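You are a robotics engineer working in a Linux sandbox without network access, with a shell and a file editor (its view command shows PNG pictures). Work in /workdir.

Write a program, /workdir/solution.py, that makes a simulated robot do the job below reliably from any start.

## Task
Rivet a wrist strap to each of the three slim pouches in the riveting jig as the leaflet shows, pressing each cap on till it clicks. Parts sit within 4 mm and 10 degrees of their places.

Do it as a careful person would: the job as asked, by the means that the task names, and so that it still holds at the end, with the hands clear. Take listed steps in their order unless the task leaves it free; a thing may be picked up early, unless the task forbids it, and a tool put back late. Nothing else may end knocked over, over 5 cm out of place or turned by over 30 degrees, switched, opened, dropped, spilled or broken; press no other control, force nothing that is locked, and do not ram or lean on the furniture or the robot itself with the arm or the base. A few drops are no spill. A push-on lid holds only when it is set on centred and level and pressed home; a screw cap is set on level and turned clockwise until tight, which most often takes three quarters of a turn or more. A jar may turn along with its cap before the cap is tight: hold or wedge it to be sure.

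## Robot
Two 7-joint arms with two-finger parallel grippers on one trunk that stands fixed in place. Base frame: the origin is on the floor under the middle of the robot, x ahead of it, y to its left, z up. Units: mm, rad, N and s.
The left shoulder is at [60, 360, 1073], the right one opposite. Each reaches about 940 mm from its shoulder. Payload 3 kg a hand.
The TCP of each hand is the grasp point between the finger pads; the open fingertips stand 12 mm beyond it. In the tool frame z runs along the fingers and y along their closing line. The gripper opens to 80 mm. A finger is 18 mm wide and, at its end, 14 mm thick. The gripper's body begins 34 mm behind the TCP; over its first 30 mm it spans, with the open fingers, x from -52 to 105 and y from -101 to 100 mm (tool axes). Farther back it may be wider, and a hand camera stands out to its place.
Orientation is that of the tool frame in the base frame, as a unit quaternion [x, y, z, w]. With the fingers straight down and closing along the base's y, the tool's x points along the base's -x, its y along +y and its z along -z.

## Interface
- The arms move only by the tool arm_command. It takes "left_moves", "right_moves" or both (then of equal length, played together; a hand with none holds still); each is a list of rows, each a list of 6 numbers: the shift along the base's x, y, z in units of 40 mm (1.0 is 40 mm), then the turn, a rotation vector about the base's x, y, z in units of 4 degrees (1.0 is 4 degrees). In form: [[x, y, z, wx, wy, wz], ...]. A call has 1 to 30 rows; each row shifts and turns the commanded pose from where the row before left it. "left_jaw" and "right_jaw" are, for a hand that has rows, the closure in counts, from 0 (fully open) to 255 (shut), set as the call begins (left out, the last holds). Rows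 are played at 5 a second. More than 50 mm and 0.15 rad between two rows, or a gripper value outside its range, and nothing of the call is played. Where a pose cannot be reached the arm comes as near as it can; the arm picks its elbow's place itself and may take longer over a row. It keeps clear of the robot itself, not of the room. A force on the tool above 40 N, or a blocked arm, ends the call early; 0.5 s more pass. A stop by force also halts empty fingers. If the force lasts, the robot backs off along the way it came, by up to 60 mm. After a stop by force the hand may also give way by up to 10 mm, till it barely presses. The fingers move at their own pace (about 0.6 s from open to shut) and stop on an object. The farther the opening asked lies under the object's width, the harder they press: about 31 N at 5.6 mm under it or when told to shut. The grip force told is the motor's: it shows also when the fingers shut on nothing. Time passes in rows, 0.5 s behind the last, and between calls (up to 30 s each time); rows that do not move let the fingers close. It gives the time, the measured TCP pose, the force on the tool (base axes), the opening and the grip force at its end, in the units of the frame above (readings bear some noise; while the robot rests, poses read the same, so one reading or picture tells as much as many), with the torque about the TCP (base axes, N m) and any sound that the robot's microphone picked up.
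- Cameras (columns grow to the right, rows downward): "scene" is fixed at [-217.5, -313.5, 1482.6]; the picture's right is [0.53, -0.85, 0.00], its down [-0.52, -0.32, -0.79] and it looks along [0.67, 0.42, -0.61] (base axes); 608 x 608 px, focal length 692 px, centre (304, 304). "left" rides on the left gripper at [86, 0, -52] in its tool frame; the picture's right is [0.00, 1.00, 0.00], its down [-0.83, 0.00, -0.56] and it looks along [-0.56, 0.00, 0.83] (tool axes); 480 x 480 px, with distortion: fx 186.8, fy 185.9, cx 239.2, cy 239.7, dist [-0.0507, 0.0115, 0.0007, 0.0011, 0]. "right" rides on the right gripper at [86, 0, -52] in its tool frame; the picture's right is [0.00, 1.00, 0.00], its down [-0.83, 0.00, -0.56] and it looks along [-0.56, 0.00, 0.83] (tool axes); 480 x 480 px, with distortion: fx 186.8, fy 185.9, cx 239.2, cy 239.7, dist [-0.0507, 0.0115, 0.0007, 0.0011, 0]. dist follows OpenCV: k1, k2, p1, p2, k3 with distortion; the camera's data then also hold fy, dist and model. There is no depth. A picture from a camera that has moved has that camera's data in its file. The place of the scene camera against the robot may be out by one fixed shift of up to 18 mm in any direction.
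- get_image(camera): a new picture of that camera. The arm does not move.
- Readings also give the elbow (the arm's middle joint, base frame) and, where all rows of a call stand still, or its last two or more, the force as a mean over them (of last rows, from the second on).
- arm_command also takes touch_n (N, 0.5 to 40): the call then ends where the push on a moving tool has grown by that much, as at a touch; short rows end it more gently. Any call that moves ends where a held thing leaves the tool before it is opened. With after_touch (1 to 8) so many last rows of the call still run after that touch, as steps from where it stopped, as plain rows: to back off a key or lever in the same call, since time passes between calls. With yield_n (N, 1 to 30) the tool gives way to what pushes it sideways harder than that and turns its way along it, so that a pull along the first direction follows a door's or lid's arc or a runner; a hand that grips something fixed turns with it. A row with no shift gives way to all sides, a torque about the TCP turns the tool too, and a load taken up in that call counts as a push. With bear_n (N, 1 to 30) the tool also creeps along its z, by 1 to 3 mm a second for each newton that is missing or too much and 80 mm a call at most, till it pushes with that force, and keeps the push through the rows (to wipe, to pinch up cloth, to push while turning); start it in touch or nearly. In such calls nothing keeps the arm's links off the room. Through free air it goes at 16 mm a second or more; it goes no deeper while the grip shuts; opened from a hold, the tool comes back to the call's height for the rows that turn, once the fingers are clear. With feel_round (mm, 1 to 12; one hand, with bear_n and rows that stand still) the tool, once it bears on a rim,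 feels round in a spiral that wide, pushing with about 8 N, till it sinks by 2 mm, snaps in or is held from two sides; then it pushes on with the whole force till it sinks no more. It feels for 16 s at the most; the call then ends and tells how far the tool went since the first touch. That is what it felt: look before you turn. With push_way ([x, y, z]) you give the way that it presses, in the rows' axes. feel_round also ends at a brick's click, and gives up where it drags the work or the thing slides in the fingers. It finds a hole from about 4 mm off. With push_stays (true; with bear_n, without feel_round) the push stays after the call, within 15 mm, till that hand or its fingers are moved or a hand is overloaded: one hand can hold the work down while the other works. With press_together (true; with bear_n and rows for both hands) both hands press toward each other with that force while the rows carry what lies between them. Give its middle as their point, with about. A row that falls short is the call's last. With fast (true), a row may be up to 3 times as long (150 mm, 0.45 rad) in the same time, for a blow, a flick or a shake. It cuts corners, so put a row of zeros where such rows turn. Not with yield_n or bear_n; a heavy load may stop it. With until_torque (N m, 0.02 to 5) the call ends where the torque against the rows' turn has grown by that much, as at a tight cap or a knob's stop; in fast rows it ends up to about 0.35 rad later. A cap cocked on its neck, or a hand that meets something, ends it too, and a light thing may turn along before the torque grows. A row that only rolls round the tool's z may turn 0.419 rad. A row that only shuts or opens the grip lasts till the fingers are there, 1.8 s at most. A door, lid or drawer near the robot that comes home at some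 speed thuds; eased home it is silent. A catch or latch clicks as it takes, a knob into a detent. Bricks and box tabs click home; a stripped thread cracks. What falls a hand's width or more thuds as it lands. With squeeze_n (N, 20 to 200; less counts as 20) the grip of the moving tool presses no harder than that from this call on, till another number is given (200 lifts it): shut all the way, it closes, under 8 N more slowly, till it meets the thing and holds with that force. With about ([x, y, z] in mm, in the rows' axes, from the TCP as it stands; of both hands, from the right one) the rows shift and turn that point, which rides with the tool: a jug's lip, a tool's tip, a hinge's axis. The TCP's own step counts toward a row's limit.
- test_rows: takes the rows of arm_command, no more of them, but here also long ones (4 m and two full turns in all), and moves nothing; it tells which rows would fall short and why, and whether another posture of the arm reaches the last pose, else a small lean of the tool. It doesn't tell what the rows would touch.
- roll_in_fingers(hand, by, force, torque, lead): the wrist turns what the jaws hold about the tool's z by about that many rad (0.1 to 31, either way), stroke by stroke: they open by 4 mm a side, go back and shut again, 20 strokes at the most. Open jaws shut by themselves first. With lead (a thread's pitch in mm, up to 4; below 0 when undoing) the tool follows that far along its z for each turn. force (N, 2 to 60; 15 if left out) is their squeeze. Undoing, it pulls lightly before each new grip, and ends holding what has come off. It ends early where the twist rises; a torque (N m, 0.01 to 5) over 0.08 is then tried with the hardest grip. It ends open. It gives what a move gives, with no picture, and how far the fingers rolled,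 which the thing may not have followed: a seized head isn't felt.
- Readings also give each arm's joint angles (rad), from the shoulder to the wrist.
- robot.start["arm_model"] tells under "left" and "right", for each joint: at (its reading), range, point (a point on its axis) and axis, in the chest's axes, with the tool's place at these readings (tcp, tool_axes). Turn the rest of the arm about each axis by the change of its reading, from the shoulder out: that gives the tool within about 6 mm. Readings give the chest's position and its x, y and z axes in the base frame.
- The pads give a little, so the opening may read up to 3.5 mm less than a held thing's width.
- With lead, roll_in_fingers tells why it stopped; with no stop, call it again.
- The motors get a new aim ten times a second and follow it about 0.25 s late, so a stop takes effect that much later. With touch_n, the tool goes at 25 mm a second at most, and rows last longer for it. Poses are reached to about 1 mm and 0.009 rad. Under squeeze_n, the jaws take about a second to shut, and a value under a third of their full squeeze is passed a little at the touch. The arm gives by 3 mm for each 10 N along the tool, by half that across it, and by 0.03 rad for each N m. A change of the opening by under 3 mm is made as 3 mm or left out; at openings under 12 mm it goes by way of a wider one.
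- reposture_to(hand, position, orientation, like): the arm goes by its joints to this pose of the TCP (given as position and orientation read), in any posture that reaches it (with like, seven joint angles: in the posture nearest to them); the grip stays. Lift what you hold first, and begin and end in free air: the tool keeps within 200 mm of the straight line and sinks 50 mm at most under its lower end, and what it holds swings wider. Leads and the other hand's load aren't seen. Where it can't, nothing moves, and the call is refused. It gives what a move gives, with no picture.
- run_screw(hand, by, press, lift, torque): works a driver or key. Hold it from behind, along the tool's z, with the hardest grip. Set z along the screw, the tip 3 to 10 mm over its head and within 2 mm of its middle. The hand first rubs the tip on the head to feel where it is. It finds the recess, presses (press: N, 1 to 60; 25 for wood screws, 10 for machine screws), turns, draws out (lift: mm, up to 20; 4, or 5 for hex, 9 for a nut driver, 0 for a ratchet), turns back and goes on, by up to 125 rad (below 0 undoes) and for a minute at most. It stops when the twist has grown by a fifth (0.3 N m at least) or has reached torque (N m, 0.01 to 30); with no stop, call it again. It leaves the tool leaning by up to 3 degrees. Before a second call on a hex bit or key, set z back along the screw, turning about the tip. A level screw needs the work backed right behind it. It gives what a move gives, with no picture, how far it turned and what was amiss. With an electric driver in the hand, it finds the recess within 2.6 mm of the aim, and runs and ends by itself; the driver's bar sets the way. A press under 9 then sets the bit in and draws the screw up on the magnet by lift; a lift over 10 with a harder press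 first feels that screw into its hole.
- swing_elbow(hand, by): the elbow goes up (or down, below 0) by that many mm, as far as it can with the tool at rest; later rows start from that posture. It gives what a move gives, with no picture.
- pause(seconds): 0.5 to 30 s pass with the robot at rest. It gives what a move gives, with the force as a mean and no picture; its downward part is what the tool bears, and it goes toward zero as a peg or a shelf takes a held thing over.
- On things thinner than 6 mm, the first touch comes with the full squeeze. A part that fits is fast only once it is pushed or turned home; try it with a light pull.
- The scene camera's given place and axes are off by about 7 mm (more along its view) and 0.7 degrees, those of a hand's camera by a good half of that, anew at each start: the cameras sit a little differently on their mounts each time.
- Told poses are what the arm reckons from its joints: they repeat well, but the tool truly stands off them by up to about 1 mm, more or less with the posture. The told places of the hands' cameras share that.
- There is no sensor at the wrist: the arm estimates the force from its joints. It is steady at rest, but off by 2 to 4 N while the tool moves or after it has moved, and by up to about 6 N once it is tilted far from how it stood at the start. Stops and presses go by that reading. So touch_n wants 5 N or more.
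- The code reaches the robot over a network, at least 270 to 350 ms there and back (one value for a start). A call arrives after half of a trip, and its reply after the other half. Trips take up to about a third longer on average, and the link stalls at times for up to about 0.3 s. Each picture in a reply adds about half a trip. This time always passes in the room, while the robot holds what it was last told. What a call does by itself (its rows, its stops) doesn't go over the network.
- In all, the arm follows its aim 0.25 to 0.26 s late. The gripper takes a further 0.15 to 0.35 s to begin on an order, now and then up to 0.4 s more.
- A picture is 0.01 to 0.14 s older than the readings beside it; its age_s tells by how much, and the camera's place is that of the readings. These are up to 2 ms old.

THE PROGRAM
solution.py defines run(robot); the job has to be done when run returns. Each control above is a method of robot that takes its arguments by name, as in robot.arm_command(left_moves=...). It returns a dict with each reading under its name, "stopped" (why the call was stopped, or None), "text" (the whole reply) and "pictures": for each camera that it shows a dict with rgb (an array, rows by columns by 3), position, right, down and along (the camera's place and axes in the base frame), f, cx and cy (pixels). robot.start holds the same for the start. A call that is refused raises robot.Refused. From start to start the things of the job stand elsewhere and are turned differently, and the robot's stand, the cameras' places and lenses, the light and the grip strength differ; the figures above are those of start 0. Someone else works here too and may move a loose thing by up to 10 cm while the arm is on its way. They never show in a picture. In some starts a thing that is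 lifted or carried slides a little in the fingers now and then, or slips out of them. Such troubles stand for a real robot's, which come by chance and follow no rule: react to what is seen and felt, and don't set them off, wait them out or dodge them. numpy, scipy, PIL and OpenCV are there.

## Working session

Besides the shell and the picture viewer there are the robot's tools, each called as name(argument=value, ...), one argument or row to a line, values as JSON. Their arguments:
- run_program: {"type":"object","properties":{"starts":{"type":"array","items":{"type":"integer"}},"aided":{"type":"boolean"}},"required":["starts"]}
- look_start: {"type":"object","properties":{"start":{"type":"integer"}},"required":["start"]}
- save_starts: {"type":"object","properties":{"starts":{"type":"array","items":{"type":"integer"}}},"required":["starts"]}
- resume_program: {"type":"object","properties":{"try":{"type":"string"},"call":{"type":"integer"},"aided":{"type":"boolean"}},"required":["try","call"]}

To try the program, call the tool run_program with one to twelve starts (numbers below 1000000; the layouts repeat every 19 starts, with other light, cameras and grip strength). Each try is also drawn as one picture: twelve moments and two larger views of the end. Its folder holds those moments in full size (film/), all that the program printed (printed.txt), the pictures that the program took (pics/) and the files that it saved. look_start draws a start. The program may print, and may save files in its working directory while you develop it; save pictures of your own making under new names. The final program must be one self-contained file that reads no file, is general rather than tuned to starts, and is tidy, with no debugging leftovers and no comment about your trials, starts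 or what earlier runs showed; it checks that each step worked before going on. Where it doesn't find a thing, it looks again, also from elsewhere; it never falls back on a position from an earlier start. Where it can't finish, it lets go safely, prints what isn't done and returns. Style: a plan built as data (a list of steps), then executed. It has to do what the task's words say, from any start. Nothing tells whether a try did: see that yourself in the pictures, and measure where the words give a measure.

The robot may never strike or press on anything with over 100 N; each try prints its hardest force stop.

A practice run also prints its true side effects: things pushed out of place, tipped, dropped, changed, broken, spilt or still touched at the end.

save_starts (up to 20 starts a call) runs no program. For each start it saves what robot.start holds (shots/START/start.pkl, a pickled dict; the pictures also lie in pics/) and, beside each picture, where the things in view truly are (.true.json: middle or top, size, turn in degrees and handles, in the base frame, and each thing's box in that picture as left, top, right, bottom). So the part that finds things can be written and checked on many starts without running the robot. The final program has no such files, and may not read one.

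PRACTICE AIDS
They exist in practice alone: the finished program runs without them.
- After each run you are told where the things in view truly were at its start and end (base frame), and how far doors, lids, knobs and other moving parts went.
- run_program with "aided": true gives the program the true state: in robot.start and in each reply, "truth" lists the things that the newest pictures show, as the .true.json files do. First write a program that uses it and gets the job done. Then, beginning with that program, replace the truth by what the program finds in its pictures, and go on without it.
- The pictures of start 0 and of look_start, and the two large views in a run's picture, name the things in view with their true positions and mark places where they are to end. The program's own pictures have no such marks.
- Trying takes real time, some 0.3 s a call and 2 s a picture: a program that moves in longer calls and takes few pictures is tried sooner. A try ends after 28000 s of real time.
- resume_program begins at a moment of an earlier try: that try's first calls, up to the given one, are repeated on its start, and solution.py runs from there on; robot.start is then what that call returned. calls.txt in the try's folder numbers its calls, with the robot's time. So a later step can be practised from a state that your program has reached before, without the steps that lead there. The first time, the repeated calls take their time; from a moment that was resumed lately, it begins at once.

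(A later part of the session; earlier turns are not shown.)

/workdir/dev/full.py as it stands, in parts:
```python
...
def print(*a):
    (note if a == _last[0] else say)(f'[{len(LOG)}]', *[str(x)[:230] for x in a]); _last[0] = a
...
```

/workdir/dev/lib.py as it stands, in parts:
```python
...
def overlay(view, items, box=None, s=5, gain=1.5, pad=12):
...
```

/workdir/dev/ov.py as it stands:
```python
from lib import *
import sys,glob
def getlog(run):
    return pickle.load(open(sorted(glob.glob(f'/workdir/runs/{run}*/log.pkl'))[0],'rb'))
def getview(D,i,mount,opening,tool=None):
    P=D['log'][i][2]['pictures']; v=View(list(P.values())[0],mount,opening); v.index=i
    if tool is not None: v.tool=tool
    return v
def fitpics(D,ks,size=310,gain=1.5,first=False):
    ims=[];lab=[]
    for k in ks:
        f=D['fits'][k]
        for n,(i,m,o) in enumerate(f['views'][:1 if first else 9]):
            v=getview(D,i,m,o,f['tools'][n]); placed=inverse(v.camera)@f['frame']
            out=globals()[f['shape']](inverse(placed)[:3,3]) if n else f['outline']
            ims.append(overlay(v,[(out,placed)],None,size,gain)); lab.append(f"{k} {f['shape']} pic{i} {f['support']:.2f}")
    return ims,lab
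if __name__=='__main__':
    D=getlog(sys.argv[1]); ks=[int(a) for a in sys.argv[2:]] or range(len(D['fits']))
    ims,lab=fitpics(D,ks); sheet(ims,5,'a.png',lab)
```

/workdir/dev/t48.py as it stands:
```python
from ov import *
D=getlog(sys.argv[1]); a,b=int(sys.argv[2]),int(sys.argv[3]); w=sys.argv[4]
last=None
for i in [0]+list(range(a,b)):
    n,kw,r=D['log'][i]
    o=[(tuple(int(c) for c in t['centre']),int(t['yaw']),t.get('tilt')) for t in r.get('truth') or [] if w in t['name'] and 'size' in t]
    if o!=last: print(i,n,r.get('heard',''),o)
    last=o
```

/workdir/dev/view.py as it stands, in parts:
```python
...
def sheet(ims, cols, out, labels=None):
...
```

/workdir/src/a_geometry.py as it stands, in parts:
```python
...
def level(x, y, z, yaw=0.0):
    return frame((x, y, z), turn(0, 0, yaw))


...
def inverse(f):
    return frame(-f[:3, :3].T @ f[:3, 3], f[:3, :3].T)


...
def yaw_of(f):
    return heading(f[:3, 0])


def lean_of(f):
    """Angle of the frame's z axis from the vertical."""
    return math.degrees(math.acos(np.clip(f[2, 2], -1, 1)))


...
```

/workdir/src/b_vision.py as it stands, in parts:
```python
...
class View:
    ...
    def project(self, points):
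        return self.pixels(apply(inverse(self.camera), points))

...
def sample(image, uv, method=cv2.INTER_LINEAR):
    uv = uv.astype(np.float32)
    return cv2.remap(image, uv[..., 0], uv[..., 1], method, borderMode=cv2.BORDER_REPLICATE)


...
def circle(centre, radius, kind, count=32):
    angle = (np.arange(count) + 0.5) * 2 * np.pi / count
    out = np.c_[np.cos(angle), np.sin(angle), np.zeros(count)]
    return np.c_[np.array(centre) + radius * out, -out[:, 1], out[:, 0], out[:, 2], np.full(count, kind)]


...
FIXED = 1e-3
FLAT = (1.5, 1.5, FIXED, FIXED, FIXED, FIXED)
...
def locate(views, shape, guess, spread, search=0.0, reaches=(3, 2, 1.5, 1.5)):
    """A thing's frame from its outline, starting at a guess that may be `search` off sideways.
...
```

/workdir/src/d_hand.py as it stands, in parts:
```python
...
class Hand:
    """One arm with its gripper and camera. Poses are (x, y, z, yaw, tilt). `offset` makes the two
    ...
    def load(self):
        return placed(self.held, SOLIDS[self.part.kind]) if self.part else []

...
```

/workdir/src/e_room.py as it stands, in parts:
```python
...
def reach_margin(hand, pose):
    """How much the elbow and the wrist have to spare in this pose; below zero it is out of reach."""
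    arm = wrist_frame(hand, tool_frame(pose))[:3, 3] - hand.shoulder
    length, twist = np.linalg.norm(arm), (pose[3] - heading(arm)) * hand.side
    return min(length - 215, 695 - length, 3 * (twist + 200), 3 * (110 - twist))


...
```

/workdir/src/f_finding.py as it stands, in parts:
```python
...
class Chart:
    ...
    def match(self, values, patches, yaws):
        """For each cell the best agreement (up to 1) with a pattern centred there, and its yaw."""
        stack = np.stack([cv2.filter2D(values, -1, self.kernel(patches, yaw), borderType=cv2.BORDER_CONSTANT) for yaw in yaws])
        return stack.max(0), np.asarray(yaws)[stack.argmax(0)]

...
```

```bash
cd /workdir; grep -v "^  #" runs/025_start77/notes.txt | awk '/== set a cap on the right post/{f=1} f' | grep -v "fit.*cap_shape pics \[[0-9]*, " | cut -c1-170 | head -70; cd dev;  python t48.py 025_start77 365 675 cap | cut -c1-200 | head -40
```

```text
== set a cap on the right post (call 379)
grip cap [ 523.89 -128.95  759.28] right Grip(pose=array([ 523.89, -128.95,  772.08,    0.  ,    0.  ]), opening=26, width=11.7, grade=0)
  fit184 cap_shape pics [381] at [ 522.16 -130.59  759.28] yaw 0.1 lean 0.0 moved [-1.74 -1.64 -0.  ] support 1.00
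[387] set a cap on the right post: the right arm did not arrive (out of reach)
== set a cap on the right post (call 387)
examined cap [335.66  43.78 740.28] -> [335.07  43.22 737.22] -135 0 0.8325510989143436
examined cap [294.79  33.18 740.28] -> [289.6   33.35 739.92] 0 0 0.13143791681383943
examined cap [353.59 675.43 740.28] -> [350.53 672.07 738.77] 0 0 0.10406794606085389
examined cap [546.04 211.23 772.28] -> [540.47 215.92 773.14] 0 0 0.524217251635318
grip cap [540.47 215.92 773.14] left Grip(pose=array([540.47, 215.92, 785.94,   0.  ,   0.  ]), opening=26, width=11.7, grade=0)
  fit189 cap_shape pics [446] at [538.73 214.92 773.14] yaw 0.2 lean 0.0 moved [-1.74 -1.    0.  ] support 0.48
examined cap [538.73 214.92 773.14] -> [534.11 215.39 771.74] 0 0 0.6555991120231726
[455] set a cap on the right post: the fingers did not get the cap
== set a cap on the right post (call 455)
grip cap [534.11 215.39 771.74] left Grip(pose=array([534.11, 215.39, 784.54, -10.  ,   0.  ]), opening=26, width=11.7, grade=0)
  fit191 cap_shape pics [456] at [530.52 219.44 771.74] yaw 0.2 lean 0.0 moved [-3.59  4.05 -0.  ] support 0.63
examined cap [530.52 219.44 771.74] -> [528.16 214.69 769.69] 0 0 0.4928774928774929
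[465] set a cap on the right post: the fingers did not get the cap
== clear the hands (call 465)
examined cap [557.43 356.78 750.28] -> [552.49 352.56 749.09] 0 0 0.5412894899348086
== set a cap on the right post (call 478)
examined cap [294.78  34.68 740.28] -> [289.61  33.37 739.69] 0 0 0.13476567734641226
examined cap [353.59 675.43 740.28] -> [350.65 671.88 740.44] 0 0 0.14798217691472376
examined cap [ 362.04 -266.54  740.28] -> [ 358.69 -271.71  738.94] 0 0 0.3017231047366769
examined cap [545.66 302.73 772.28] -> [541.12 306.83 772.58] 0 0 0.5427010369893218
grip cap [541.12 306.83 772.58] left Grip(pose=array([541.12, 306.83, 785.38,   0.  ,   0.  ]), opening=26, width=11.7, grade=0)
  fit198 cap_shape pics [528] at [537.68 307.34 772.58] yaw 0.2 lean 0.0 moved [-3.45  0.51 -0.  ] support 0.39
examined cap [541.12 306.83 772.58] -> [535.85 301.32 773.71] 0 0 0.4405121588122903
[533] set a cap on the right post: a cap was no longer where it had been
== clear the hands (call 533)
  fit200 cap_shape pics [542] at [557.89  91.13 750.28] yaw 0.2 lean 0.0 moved [-2.13 -4.67 -0.  ] support 0.61
examined cap [560.02  95.79 750.28] -> [557.89  91.13 750.28] 0 0 0.6134389374259283
== set a cap on the right post (call 544)
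examined cap [294.78  34.68 740.28] -> [294.43  30.9  740.13] 0 0 0.09863465745066513
examined cap [353.59 675.43 740.28] -> [349.28 672.56 739.87] 0 0 0.14084284816300024
examined cap [454.14 305.35 772.28] -> [450.21 299.7  773.06] 0 0 0.4218985105017793
examined cap [545.65 304.23 772.28] -> [540.14 309.33 772.19] 0 0 0.3512871101527115
examined cap [546.04 211.23 772.28] -> [540.05 216.92 773.06] 0 0 0.3518256814981545
examined cap [546.44 115.24 772.28] -> [551.61 111.81 771.98] 0 0 0.4112360700011527
examined cap [546.34 139.24 772.28] -> [551.94 133.04 771.23] 0 0 0.45347233593170705
[603] set a cap on the right post: no cap can be got at
== clear the hands (call 603)
== set a cap on the right post (call 609)
examined cap [294.79  33.18 740.28] -> [289.93  34.57 740.29] 0 0 0.10138232446853465
examined cap [353.59 675.43 740.28] -> [354.11 670.21 740.25] 0 0 0.10465553010455966
examined cap [544.96 112.23 772.28] -> [540.53 109.94 773.23] 0 0 0.5977954188533166
grip cap [540.53 109.94 773.23] left Grip(pose=array([540.53, 109.94, 786.03,   0.  ,   0.  ]), opening=26, width=11.7, grade=0)
  fit211 cap_shape pics [653] at [541.71 105.68 773.23] yaw 0.2 lean 0.0 moved [ 1.18 -4.26 -0.  ] support 0.44
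examined cap [541.71 105.68 773.23] -> [535.52 107.36 774.34] 0 0 0.40835512288315295
[662] set a cap on the right post: the fingers did not get the cap
== clear the hands (call 662)
examined cap [453.03 212.34 772.28] -> [449.76 208.59 772.2 ] 0 0 0.5193343214215068
[675] Not done: set a cap on the right post; press the right cap till it clicks
calls 675 pictures 220 sim 1146.0 real 895
0 start  [((524, -29, 763), -90, 0), ((524, -79, 763), -90, 0), ((524, -129, 763), -90, 0)]
365 arm_command  [((420, 310, 770), -87, 0), ((419, 215, 779), -90, 0), ((524, -130, 763), -90, 0)]
366 arm_command  [((420, 310, 770), -87, 0), ((420, 215, 771), -90, 0), ((524, -130, 763), -90, 0)]
367 arm_command  [((420, 310, 770), -87, 0), ((420, 215, 772), -90, 0), ((524, -130, 763), -90, 0)]
372 arm_command  [((420, 310, 770), -87, 0), ((420, 215, 771), -90, 0), ((524, -130, 763), -90, 0)]
373 arm_command  [((420, 310, 770), -87, 0), ((420, 214, 771), -90, 1), ((524, -130, 763), -90, 0)]
374 arm_command  [((420, 310, 770), -87, 0), ((420, 215, 771), -90, 0), ((524, -130, 763), -90, 0)]
375 arm_command  [((420, 310, 770), -87, 0), ((420, 214, 771), -90, 0), ((524, -130, 763), -90, 0)]
376 arm_command  [((420, 310, 770), -87, 0), ((421, 214, 771), -90, 1), ((524, -130, 763), -90, 0)]
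377 arm_command snap [((420, 310, 770), -87, 0), ((421, 214, 770), -91, 1), ((524, -130, 763), -90, 0)]
378 arm_command  [((420, 310, 770), -87, 0), ((420, 215, 770), -91, 0), ((524, -130, 763), -90, 0)]
383 arm_command  [((420, 310, 770), -87, 0), ((420, 215, 770), -91, 0), ((523, -130, 763), -89, 0)]
384 arm_command  [((420, 310, 770), -87, 0), ((420, 215, 770), -91, 0), ((523, -130, 783), -89, 0)]
385 arm_command  [((420, 310, 770), -87, 0), ((420, 215, 770), -91, 0), ((429, 110, 790), -88, 0)]
386 arm_command  [((420, 310, 770), -87, 0), ((420, 215, 770), -91, 0), ((429, 109, 791), -88, 0)]
387 arm_command  [((420, 310, 770), -87, 0), ((420, 215, 770), -91, 0), ((336, 42, 784), 136, 0)]
388 arm_command  [((420, 310, 770), -87, 0), ((420, 215, 770), -91, 0), ((336, 43, 769), 136, 0)]
389 arm_command  [((420, 310, 770), -87, 0), ((420, 215, 770), -91, 0), ((335, 43, 744), 136, 0)]
```

```bash
cd /workdir; grep -E "^  #(38[0-9]|39[0-3]) " runs/025_start77/notes.txt | cut -c1-260; cd dev; python - <<'E'
from ov import *
D=getlog('025_start77')
for i in (384,385,386):
    n,kw,r=D['log'][i]; print(np.sum(kw['right_moves'],0)*[40,40,40,4,4,4],r['right_position'],r['right_joint angles'],r['right_elbow']); 
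print(r['text'][:900])
print({k:v for k,v in D['log'][0][2]['arm_model']['right'].items()} if isinstance(D['log'][0][2]['arm_model']['right'],dict) else '')
h=Hand(type('R',(),{'start':D['log'][0][2]})(),'right')
print(reach_margin(h,np.r_[r['right_position'],0,0]))
E
grep -E "^  #(16[0-7]) " ../runs/023_start75/notes.txt | cut -c1-200
```

```text
  #380 t=673.2 r [526.0, -130.0, 793.8] F [1.1, -3.8, -0.3] w 25.7 {'right_jaw': 172}  
  #382 t=676.5 r [521.9, -130.1, 770.8] F [0.1, -1.5, -0.8] w 25.7 {'touch_n': 8}  
  #383 t=678.6 r [522.1, -130.3, 770.9] F [0.1, -1.4, -0.7] w 12.0 {'right_jaw': 255}  
  #384 t=679.9 r [522.1, -130.3, 791.0] F [-0.6, -2.6, -1.3] w 12.0   
  #385 t=683.7 r [427.7, 109.4, 798.6] F [0.4, -3.3, -0.3] w 12.0   
  #386 t=685.1 r [427.6, 109.4, 798.7] F [0.7, -3.1, -0.1] w 12.0   
  #387 t=692.8 r [337.5, 43.5, 792.4] F [1.1, -3.8, -1.5] w 12.0   
  #388 t=694.0 r [336.9, 43.9, 776.8] F [-0.1, -3.7, -0.4] w 12.0   
  #389 t=698.8 r [336.4, 44.2, 752.3] F [-0.7, -2.7, -0.2] w 12.0 {'touch_n': 6} stopped in row 20 (right hand): the force on the tool changed by as much as was asked; the commanded pose now lies on the row's line, as far along as  
  #390 t=700.6 r [336.4, 44.2, 752.4] F [-0.4, -3.0, -0.9] w 27.9 {'right_jaw': 166}  
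  #391 t=702.3 r [337.2, 43.9, 776.5] F [-0.3, -1.7, -1.1] w 27.9   
  #392 t=703.9 r [336.9, 43.7, 792.1] F [-0.6, -1.8, -1.9] w 30.9 {'right_jaw': 159}  
  #393 t=710.7 r [405.7, 43.7, 791.8] F [-0.1, -2.6, -1.9] w 30.9 {'right_jaw': 159}  
[ 0.  0. 21.  0.  0.  0.] [522.1, -130.3, 791.0] [2.567, -0.787, -2.182, 2.234, -1.084, 0.716, 1.175] [313.1, -442.9, 1263.1]
[-98.33 250.22   6.9    0.     0.     0.24] [427.7, 109.4, 798.6] [2.859, -1.724, -1.632, 1.927, -1.738, 1.566, 1.641] [382.2, -368.1, 1019.8]
[0. 0. 0. 0. 0. 0.] [427.6, 109.4, 798.7] [2.857, -1.723, -1.632, 1.927, -1.737, 1.564, 1.639] [382.2, -368.1, 1019.8]
time_s: 685.1
left_position: [329.8, 559.4, 999.1]
left_orientation: [-0.001, 1.0, 0.002, 0.001]
left_force: [-2.7, 1.0, -0.1]
left_mean force: [-2.89, 1.06, -0.24]
left_moment: [0.03, -0.23, -0.16]
left_gripper_width: 0.0
left_grip_force: 22.7
left_joint angles: [-0.358, -0.6, -0.295, 2.824, -0.215, 0.906, -0.469]
left_elbow: [-55.0, 343.0, 1378.0]
right_position: [427.6, 109.4, 798.7]
right_orientation: [-0.004, 1.0, 0.002, 0.002]
right_force: [0.7, -3.1, -0.1]
right_mean force: [0.65, -2.94, -0.16]
right_moment: [0.24, 0.06, 0.06]
right_gripper_width: 12.0
right_grip_force: 28.9
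right_joint angles: [2.857, -1.723, -1.632, 1.927, -1.737, 1.564, 1.639]
right_elbow: [382.2, -368.1, 1019.8]
right joints allow a turn about the tool's z of: [0.349, -5.236]
chest position: [0.0, 0.0, 1073.0]
chest axes: [[1.0, 0.0, 0.0], [0.0, 1.0, 0.0], [0.0, 0.0, 1.0]]
{'at': [0.31608, -0.25447, 0.14765, 2.46301, 0.04573, 0.93078, 0.43179], 'range': [[-2.86234, 2.86234], [-1.72788, 1.72788], [-2.86234, 2.86234], [0.10472, 3.03687], [-2.86234, 2.86234], [-0.57596, 3.12414], [-3.64774, 2.07694]], 'point': [[60.0, -360.0, 0.0], [60.0, -360.0, 0.0], [-15.6, -384.7, 305.8], [55.7, -348.6, 326.4], [378.6, -195.8, 163.2], [378.6, -195.8, 163.2], [458.6, -159.0, 56.3]], 'axis': [[0.0, 0.0, 1.0], [-0.3109, 0.9504, 0.0], [-0.2393, -0.0783, 0.9678], [-0.4428, 0.8959, -0.037], [0.7287, 0.3355, -0.597], [-0.4184, 0.9082, -0.0003], [0.0004, -0.0002, -1.0]], 'slides': [False, False, False, False, False, False, False], 'tcp': [458.6, -159.0, -43.7], 'tool_axes': [[-1.0, 0.0, -0.0004], [0.0, 1.0, -0.0002], [0.0004, -0.0002, -1.0]]}
174.1964063563256
  #160 t=300.0 r [615.6, 55.5, 780.3] F [-0.6, -0.3, 3.9] w 3.4   
  #161 t=304.7 r [615.9, 55.3, 754.5] F [-1.3, 0.8, 3.5] w 3.4 {'touch_n': 6} stopped in row 19 (right hand): the force on the tool changed by as much as was asked; the commanded pose now lies on the 
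  #162 t=307.0 r [615.8, 55.4, 754.7] F [-1.2, 1.1, 3.2] w 52.4 {'right_jaw': 89}  
  #163 t=308.7 r [615.9, 54.7, 779.4] F [0.2, 2.2, 0.5] w 52.6   
  #164 t=310.9 r [630.1, 58.5, 789.7] F [-0.2, 1.2, 1.5] w 30.5 {'right_jaw': 159}  
  #165 t=312.3 r [630.1, 58.7, 789.9] F [0.0, 1.2, 1.5] w 30.5   
  #166 t=313.6 r [630.5, 58.2, 793.0] F [0.2, 1.6, 1.2] w 30.5   
  #167 t=317.8 r [329.3, -558.5, 1001.5] F [-0.1, 1.1, 1.8] w 30.5   
```

```bash
cd /workdir/dev; python - <<'E'
from ov import *
import glob
for d in sorted(glob.glob('/workdir/runs/025*'))+sorted(glob.glob('/workdir/runs/023*')):
    D=pickle.load(open(d+'/log.pkl','rb')); L=D['log']
    out=[]
    for h in ('left','right'):
        J=np.array([r[h+'_joint angles'] for n,k,r in L if h+'_joint angles' in r]); 
        out+=[h[0],np.abs(J[:,2]).max().round(1),int((np.abs(J[:,2])>1.3).sum()),np.abs(J[:,0]).max().round(1)]
    print(d[-2:],*out,'repost',sum(n=='reposture_to' for n,k,r in L))
D=getlog('025_start77')
for i in range(340,386):
    n,kw,r=D['log'][i]
    if 'right_moves' in kw and np.abs(np.sum(kw['right_moves'],0)).max()>1 or n=='reposture_to': print(i,n[:4],r['right_position'],r['right_joint angles'][:4],r['right_elbow'])
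E
```

```text
63 l 0.6 0 0.9 r 2.3 10 2.9 repost 1
68 l 0.5 0 0.9 r 1.0 0 1.2 repost 0
74 l 0.8 0 1.1 r 0.9 0 1.4 repost 0
76 l 0.8 0 1.2 r 0.7 0 1.0 repost 0
77 l 2.3 38 2.8 r 2.2 39 2.9 repost 4
78 l 0.9 0 1.4 r 2.2 10 2.9 repost 1
79 l 0.6 0 1.0 r 1.0 0 1.5 repost 0
80 l 1.0 0 1.2 r 1.0 0 1.4 repost 0
58 l 2.2 2 1.7 r 0.9 0 1.3 repost 1
62 l 0.8 0 1.0 r 1.0 0 1.5 repost 0
63 l 0.6 0 0.8 r 0.9 0 1.0 repost 0
66 l 0.5 0 0.8 r 0.7 0 0.9 repost 0
67 l 0.9 0 1.1 r 1.0 0 1.3 repost 0
68 l 0.9 0 1.0 r 0.8 0 1.1 repost 0
70 l 0.7 0 0.9 r 0.6 0 0.9 repost 0
71 l 0.9 0 1.1 r 0.8 0 0.9 repost 0
72 l 0.8 0 1.3 r 1.0 0 1.4 repost 0
73 l 2.5 12 1.9 r 2.2 15 2.9 repost 2
74 l 0.9 0 1.9 r 1.0 0 1.3 repost 0
75 l 0.8 0 1.2 r 2.2 12 2.9 repost 1
380 arm_ [526.0, -130.0, 793.8] [2.613, -0.742, -2.225, 2.231] [308.8, -430.1, 1271.8]
385 arm_ [427.7, 109.4, 798.6] [2.859, -1.724, -1.632, 1.927] [382.2, -368.1, 1019.8]
```

```bash
cd /workdir/dev; cat > t49.py <<'E'
from ov import *
import glob
E=[];P=[];ims=[]
def ratio(v,place):
    a=np.vstack([circle((0,0,0),r,0,12)[:,:3] for r in (3.2,4.0,4.8)]); b=np.vstack([circle((0,0,0),r,0,16)[:,:3] for r in (7.5,8.8)])
    f=lambda p: np.median(sample(v.smooth,v.project(p+place)[None])[0].mean(-1))
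    return f(a)/f(b)
for d in sorted(glob.glob('/workdir/runs/025*'))+sorted(glob.glob('/workdir/runs/023*')):
    D=pickle.load(open(d+'/log.pkl','rb')); F=D['fits']; e=[];p=[]
    for k,f in enumerate(F):
        i,m,o=f['views'][0]
        if f['shape']=='anvil_shape':
            v=getview(D,i,m,o,f['tools'][0]); g=locate([v],post_shape,f['frame']@level(0,0,-2.8),FLAT)
            e.append((ratio(v,f['frame'][:3,3]),g.support,locate([v],stem_shape,g.frame,FLAT).support))
        if f['shape']=='post_shape' and k+1<len(F) and F[k+1]['shape']=='<lambda>':
            v=getview(D,i,m,o,f['tools'][0]); p.append((ratio(v,f['frame'][:3,3]+(0,0,3)),f['support'],locate([v],anvil_shape,f['frame']@level(0,0,2.8),FLAT).support))
    print(d[-2:],'empty',np.max(e,0),'post',np.min(p,0),np.max(p,0)[2].round(2))
E
python t49.py; grep -v "^  #" ../runs/025_start80/notes.txt | awk '/== set a post into the middle/{f=1} /== set a post into the right/{f=0} f' | cut -c1-150 | grep -v "pics \[[0-9]*," | head -50; grep -h "^height post" ../runs/025*/notes.txt | awk '{printf "%s ", $3}'; python t42.py 025
```

```text
63 empty [0.77 0.61 0.29] post [1.04 0.59 0.4 ] 0.46
68 empty [0.77 0.52 0.24] post [0.99 0.47 0.5 ] 0.57
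74 empty [0.75 0.6  0.26] post [1.04 0.71 0.56] 0.63
76 empty [0.75 0.6  0.4 ] post [0.94 0.46 0.54] 0.69
77 empty [0.74 0.57 0.39] post [1.03 0.52 0.49] 0.65
78 empty [0.76 0.62 0.44] post [1.06 0.48 0.35] 0.53
79 empty [0.73 0.54 0.32] post [1.1  0.59 0.46] 0.52
80 empty [0.76 0.57 0.33] post [1.11 0.7  0.52] 0.66
58 empty [0.75 0.64 0.32] post [0.99 0.55 0.5 ] 0.62
62 empty [0.76 0.54 0.23] post [1.06 0.46 0.42] 0.53
63 empty [0.77 0.42 0.19] post [1.1  0.68 0.48] 0.48
66 empty [0.7  0.6  0.41] post [1.11 0.66 0.48] 0.57
67 empty [0.76 0.56 0.25] post [1.06 0.71 0.51] 0.59
68 empty [0.72 0.54 0.23] post [1.01 0.59 0.56] 0.59
70 empty [0.75 0.51 0.18] post [1.04 0.69 0.52] 0.62
71 empty [0.74 0.6  0.31] post [1.03 0.49 0.5 ] 0.69
72 empty [0.72 0.56 0.24] post [0.95 0.61 0.62] 0.71
73 empty [0.8  0.61 0.32] post [1.1  0.52 0.44] 0.59
74 empty [0.75 0.56 0.18] post [1.   0.57 0.57] 0.65
75 empty [0.77 0.58 0.2 ] post [0.95 0.42 0.54] 0.64
== set a post into the middle anvil (call 63)
grip post [ 380.2  -365.63  739.98] right Grip(pose=array([ 385.2 , -365.63,  755.98,    0.  ,    0.  ]), opening=20, width=3.4, grade=0)
  fit45 post_shape pics [64] at [ 380.22 -365.57  739.98] yaw 0.0 lean 0.0 moved [0.02 0.05 0.  ] support 0.74
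  fit46 anvil_shape pics [69] at [420.3   64.47 759.58] yaw 0.1 lean 0.0 moved [ 0.8  -0.18  0.  ] support 0.92
  fit47 head_shape pics [69] at [418.1   63.04 779.86] yaw -0.0 lean 0.2 moved [-2.46 -0.11  0.  ] support 0.83
height post 4.4 off [0.42 1.18] right
height post 4.2 off [-1.18  0.78] right
height post 4.2 off [ 0.92 -1.42] right
height post 4.3 off [1.12 1.18] right
height post 1.3 off [-2.08 -0.22] right
height post 4.5 off [ 2.22 -1.22] right
height post 4.2 off [-0.68  2.88] right
  fit48 anvil_shape pics [94] at [420.39  64.65 759.58] yaw 0.1 lean 0.0 moved [0.89 0.   0.  ] support 0.84
  fit49 head_shape pics [94] at [419.61  65.58 780.38] yaw 0.0 lean 0.2 moved [-0.01  0.02 -0.  ] support 0.74
height post 5.1 off [0.13 0.43] right
height post 4.8 off [0.13 1.13] right
height post 4.7 off [-0.07 -1.17] right
height post 4.7 off [1.53 1.23] right
height post 1.5 off [-2.17 -0.17] right
height post 4.6 off [ 1.73 -1.17] right
height post 4.7 off [0.83 3.33] right
  fit50 anvil_shape pics [119] at [420.11  64.66 759.58] yaw 0.1 lean 0.0 moved [0.62 0.01 0.  ] support 0.83
  fit51 head_shape pics [119] at [419.29  64.53 779.46] yaw 0.0 lean 0.1 moved [ 0.8   0.13 -0.  ] support 0.94
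height post 4.0 off [-0.11  0.37] right
height post 3.6 off [-1.11  0.67] right
height post 4.5 off [ 0.59 -1.23] right
height post 4.4 off [1.19 1.57] right
height post 1.1 off [-1.51 -0.03] right
height post 4.3 off [ 1.99 -1.03] right
height post 4.2 off [-0.21  1.97] right
[143] set a post into the middle anvil: the post does not go into its anvil
== set a post into the middle anvil (call 143)
examined post [329.03  74.56 739.98] -> [330.32  74.98 739.98] 0 0 0.5743156890770001
grip post [330.32  74.98 739.98] right Grip(pose=array([335.32,  74.98, 755.98,   0.  ,   0.  ]), opening=20, width=3.4, grade=0)
  fit59 post_shape pics [157] at [330.05  75.4  739.98] yaw 0.0 lean 0.0 moved [-0.26  0.42 -0.  ] support 0.78
  fit60 anvil_shape pics [162] at [420.06  64.32 759.58] yaw 0.1 lean 0.0 moved [ 0.56 -0.33  0.  ] support 0.85
  fit61 head_shape pics [162] at [420.7   63.81 779.15] yaw -0.0 lean 0.1 moved [ 0.49 -0.19 -0.  ] support 0.93
height post -0.5 off [ 0.66 -0.03] right
  fit62 post_shape pics [168] at [419.23  64.73 756.78] yaw -0.0 lean 0.0 moved [-0.83  0.41 -0.  ] support 0.88
3.0 3.4 3.5 3.7 3.5 3.6 3.4 3.3 3.2 3.4 3.4 3.1 3.3 3.2 0.2 -0.9 -0.7 0.1 1.3 1.6 2.5 2.6 2.0 2.5 2.3 -0.2 2.3 0.3 -0.5 0.8 1.0 2.2 1.4 2.1 2.2 2.2 2.2 -0.6 -1.2 -1.0 2.5 2.6 2.7 3.2 0.8 3.1 0.5 3.2 2.5 3.1 3.1 0.2 2.1 2.7 -0.5 2.2 2.2 2.3 2.0 -0.8 3.8 2.6 3.6 3.5 0.4 -0.2 1.2 2.3 -1.1 -0.1 -0.3 -0.0 -0.5 4.4 4.2 4.2 4.3 1.3 4.5 4.2 5.1 4.8 4.7 4.7 1.5 4.6 4.7 4.0 3.6 4.5 4.4 1.1 4.3 4.2 -0.5 -0.7 pouch 63l1 63l8 63l3 68l3 68l1 68l1 74l1 74l1 74l1 76l2 76l1 76lX 76lX 76lX 76lX 77l2 77l1 77l2 78l1 78l1 78l1 79l1 79l1 79l1 80l1 80l1 80l1
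   success height [-1.   -0.86 -0.3   0.58  1.9 ] off mean [ 0.09 -0.12] sd [0.23 0.37]  fail heights [ 5.2  5.3  5.6 10.5 11. ]
   bias,sd,radius [ 0.02 -0.18 -0.    0.12  0.48]
tab 63l1 63r1 63r1 68r1 68r1 68r1 74l1 74r1 74r1 76l1 76l1 77l1 77l1 77r1 78l1 78r1 78r7 79r1 79r7 79r1 80r10 80r1 80r1
   success height [-1.   -0.48  0.    0.5   0.9 ] off mean [-0.06  0.28] sd [0.54 0.42]  fail heights [7.8 8.4 8.6 9.1 9.3]
   bias,sd,radius [-8.37  4.84  2.09  1.97 12.45]
cap 63l1 63r1 63r1 68r1 68r2 68r1 74l1 74r1 74r1 76l1 76l1 77l1 77l1 78r1 78r1 78r1 79r1 79r1 79r2 80r2 80r1 80r1
   success height [-1.1  -0.69 -0.3   0.1   0.8 ] off mean [0.05 0.25] sd [0.29 0.43]  fail heights [2.5  2.52 2.6  2.84 2.9 ]
   bias,sd,radius [0.7  0.03 0.   0.   1.29]
```

```bash
cd /workdir/dev; cat > t50.py <<'E'
import glob,re,sys,numpy as np
np.set_printoptions(precision=2,suppress=True,linewidth=200)
kind,shape=sys.argv[2],sys.argv[3]
for d in sorted(glob.glob(f'/workdir/runs/{sys.argv[1]}*')):
    out=[];prev=''
    for l in open(d+'/notes.txt'):
        m=re.match(r'  fit\d+ (\S+) pics \[\d+\] at .* moved \[\s*(\S+)\s+(\S+)\s+(\S+)\s*\]',l)
        if m: last=(m[1],float(m[2]),float(m[3])); new=True
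        m=re.match(r'height (\w+) (\S+) off \[\s*(\S+)\s+(\S+)\s*\] (\w+)',l)
        if m and m[1]==kind:
            if new: out.append([last,m[5][0],[]]); new=False
            out[-1][2].append([float(m[k]) for k in (2,3,4)])
    for last,h,p in out:
        p=np.array(p); b=p[p[:,0].argmin()]
        print(d[-2:],h,'moved',last[1:],'n',len(p),'best h %.1f off %.1f %.1f'%tuple(b),'others',np.median(np.sort(p[:,0])[1:]).round(1) if len(p)>1 else '')
E
python t50.py 025 post head_shape; python t50.py 025 tab tab_shape
```

```text
63 l moved (-1.04, -0.65) n 7 best h 3.0 off -0.2 0.0 others 3.5
63 l moved (-1.82, 0.93) n 7 best h 3.1 off -2.0 -0.7 others 3.3
63 l moved (2.2, -0.45) n 1 best h 0.2 off -0.3 -0.1 others 
63 r moved (1.1, 0.01) n 1 best h -0.9 off 0.3 0.3 others 
63 r moved (0.07, -0.29) n 1 best h -0.7 off 0.0 0.0 others 
68 r moved (0.71, -0.12) n 1 best h 0.1 off 0.6 -0.1 others 
68 r moved (-0.1, 0.08) n 7 best h 1.3 off -0.5 0.5 others 2.4
68 r moved (0.17, -0.07) n 1 best h -0.2 off 0.2 0.4 others 
68 r moved (-0.17, 0.54) n 2 best h 0.3 off -1.3 0.6 others 2.3
74 l moved (0.06, -0.34) n 1 best h -0.5 off -0.4 -0.0 others 
74 r moved (0.93, -0.3) n 1 best h 0.8 off 1.0 -0.1 others 
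74 r moved (-0.09, -0.42) n 7 best h 1.0 off 0.2 -0.1 others 2.2
74 r moved (0.43, 0.22) n 1 best h -0.6 off 0.3 -0.4 others 
76 l moved (0.6, -0.68) n 1 best h -1.2 off -0.3 -0.3 others 
76 l moved (0.15, -0.75) n 1 best h -1.0 off 0.1 -0.6 others 
76 r moved (-1.43, -0.08) n 5 best h 0.8 off -1.3 -0.3 others 2.7
76 l moved (-0.47, -0.32) n 2 best h 0.5 off -0.8 -0.0 others 3.1
77 l moved (-0.95, -0.12) n 5 best h 0.2 off -1.6 -0.2 others 3.1
77 r moved (0.74, -0.45) n 3 best h -0.5 off 0.3 -0.9 others 2.4
77 r moved (-1.92, 0.37) n 5 best h -0.8 off -2.2 0.2 others 2.2
78 l moved (-1.4, -0.16) n 5 best h 0.4 off -1.9 -0.2 others 3.6
78 r moved (0.17, 0.05) n 1 best h -0.2 off 0.3 0.3 others 
78 r moved (-0.07, -0.44) n 3 best h -1.1 off 0.1 -0.8 others 1.8
79 r moved (0.44, 0.0) n 1 best h -0.1 off 0.3 -0.0 others 
79 l moved (-0.47, 0.04) n 1 best h -0.3 off 0.0 -0.4 others 
79 r moved (-0.49, 0.02) n 1 best h -0.0 off 0.2 0.1 others 
80 r moved (-0.31, -0.12) n 1 best h -0.5 off 0.1 -0.6 others 
80 r moved (-2.46, -0.11) n 7 best h 1.3 off -2.1 -0.2 others 4.2
80 r moved (-0.01, 0.02) n 7 best h 1.5 off -2.2 -0.2 others 4.7
80 r moved (0.8, 0.13) n 7 best h 1.1 off -1.5 -0.0 others 4.2
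80 r moved (0.49, -0.19) n 1 best h -0.5 off 0.7 -0.0 others 
80 r moved (0.32, -0.11) n 1 best h -0.7 off 0.4 0.4 others 
63 l moved (-0.01, 0.17) n 1 best h -0.0 off 0.6 0.6 others 
63 r moved (0.74, 0.01) n 1 best h -0.5 off -0.3 -0.2 others 
63 r moved (0.17, -0.04) n 1 best h 0.4 off 0.6 -0.0 others 
68 r moved (0.36, 0.29) n 1 best h 0.2 off 0.1 -0.3 others 
68 r moved (0.25, 0.35) n 1 best h 0.0 off -0.5 0.3 others 
68 r moved (0.22, 0.27) n 1 best h -0.0 off -0.0 0.1 others 
74 l moved (-0.15, -0.02) n 1 best h 0.3 off 0.7 0.2 others 
74 r moved (0.45, -0.09) n 1 best h -1.0 off -0.2 0.2 others 
74 r moved (-0.19, 0.17) n 1 best h 0.3 off 0.7 -0.1 others 
76 l moved (0.57, 0.04) n 1 best h -0.2 off -0.2 -0.1 others 
76 l moved (0.32, -0.02) n 1 best h -0.4 off 0.4 0.1 others 
77 l moved (0.22, -0.16) n 1 best h -0.5 off -0.4 -0.3 others 
77 l moved (0.21, -0.16) n 1 best h -0.2 off -0.0 0.3 others 
77 r moved (-0.55, -0.01) n 1 best h 0.1 off -0.0 0.0 others 
78 l moved (0.02, 0.04) n 1 best h -0.1 off -0.0 0.0 others 
78 r moved (0.73, -0.05) n 1 best h 0.5 off 0.8 0.1 others 
78 r moved (-1.72, 0.82) n 7 best h 0.9 off -0.8 1.1 others 9.1
79 r moved (0.44, 0.18) n 1 best h 0.5 off -0.1 0.5 others 
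79 r moved (-1.26, 0.67) n 7 best h -0.1 off -1.0 1.0 others 8.6
79 r moved (0.15, 0.2) n 1 best h -0.2 off 0.1 1.0 others 
80 r moved (-2.18, 1.39) n 10 best h -0.1 off -1.3 0.9 others 8.6
80 r moved (0.55, -0.09) n 1 best h 0.1 off -0.5 0.3 others 
80 r moved (-0.27, 0.08) n 1 best h 0.5 off -0.1 0.7 others 
```

```bash
cd /workdir/dev; cat > t51.py <<'E'
from ov import *
ims=[];lab=[]
for run in ('025_start78','025_start79','025_start80'):
    D=getlog(run); F=D['fits']
    for k,f in enumerate(F):
        if f['shape']=='tab_shape' and F[k-1]['shape']=='bare_stem_shape' and (f['frame']-f['guess'])[0,3]<-1.2:
            a,b=fitpics(D,[k-2,k],460,2.2); ims+=a; lab+=b
            i,m,o=f['views'][0]; v=getview(D,i,m,o,f['tools'][0]); ims.append(overlay(v,[(f['outline'],inverse(v.camera)@f['guess'])],None,460,2.2)); lab.append('guess')
            print(run,yaw_of(f['frame'])-yaw_of(f['guess']),[ (t['centre'],t['yaw'],t['tilt']) for t in D['log'][i][2]['truth'] if 'tab' in t['name'] and t['centre'][2]>775])
sheet(ims,3,'a.png',lab)
E
python t51.py
```

```text
025_start78 1.5022500724551082 [([397.0, -50.0, 786.0], -179.0, 3)]
025_start79 1.748391572344385 [([398.0, 95.0, 786.0], -179.0, 2)]
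025_start80 0.5383533550829331 [([397.0, 140.0, 786.0], 179.0, 4)]
```

View /workdir/tmp/a.png

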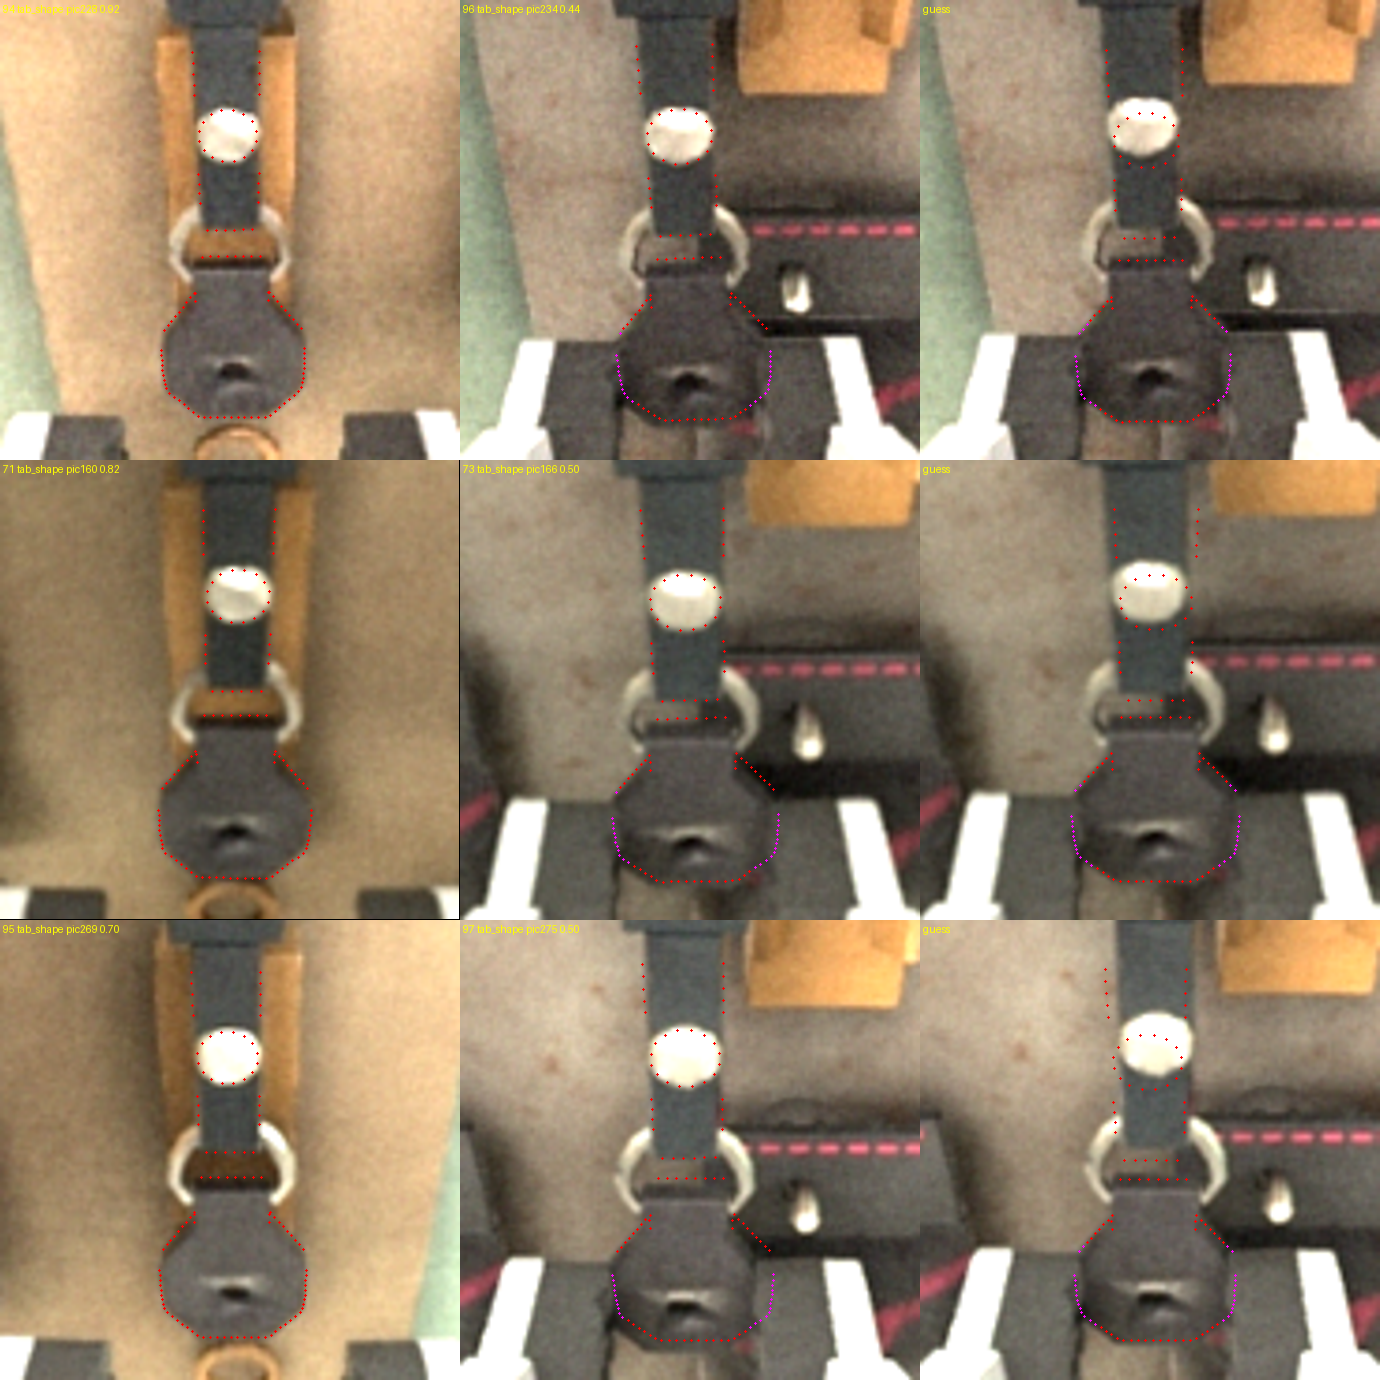

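```bash
cd /workdir/dev; cat > t52.py <<'E'
from ov import *
import glob
R=[]
for d in sorted(glob.glob('/workdir/runs/025*'))+sorted(glob.glob('/workdir/runs/023*')):
    D=pickle.load(open(d+'/log.pkl','rb')); F=D['fits']
    for k,f in enumerate(F):
        if f['shape']=='tab_shape' and F[k-1]['shape']=='bare_stem_shape' and F[k-2]['shape']=='tab_shape':
            i,m,o=f['views'][0]; v=getview(D,i,m,o,f['tools'][0]); r=[]
            for sp,se in (((1,1,FIXED,FIXED,FIXED,2),3),((1,1,FIXED,FIXED,4,2),3),((1,0.5,FIXED,FIXED,4,2),0)):
                g=locate([v],tab_shape,f['guess'],sp,se,(3,2,1.5,1.5) if se else (4,3,2,1.5,1.5)); r+=[*(g.frame-f['guess'])[:2,3],lean_of(g.frame),g.support]
            R.append(r)
R=np.array(R); print(len(R)); print(R.mean(0).reshape(3,4)); print(R.std(0).reshape(3,4)); print(R[R[:,0]<-1]); print(R.min(0).reshape(3,4)); print(R.max(0).reshape(3,4))
E
python t52.py
```

```text
56
[[-0.03  0.15  0.21  0.61]
 [ 0.06  0.08  0.54  0.62]
 [ 0.07  0.07  0.54  0.62]]
[[0.6  0.27 0.12 0.06]
 [0.43 0.12 0.74 0.05]
 [0.42 0.11 0.75 0.05]]
[[-1.72  0.82  0.14  0.44  0.04  0.08  3.23  0.72  0.04  0.11  3.2   0.69]
 [-1.26  0.67  0.29  0.5   0.01 -0.02  1.97  0.59  0.04  0.03  2.03  0.59]
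 [-2.18  1.39  0.32  0.5   0.41  0.02  4.13  0.68  0.44 -0.01  4.18  0.69]
 [-1.8   0.9   0.15  0.47  0.1  -0.02  2.61  0.61  0.15 -0.02  2.69  0.64]]
[[-2.18 -0.16  0.04  0.44]
 [-1.25 -0.17  0.03  0.5 ]
 [-1.22 -0.12  0.03  0.5 ]]
[[0.74 1.39 0.61 0.71]
 [0.84 0.36 4.13 0.72]
 [0.83 0.31 4.18 0.73]]
```

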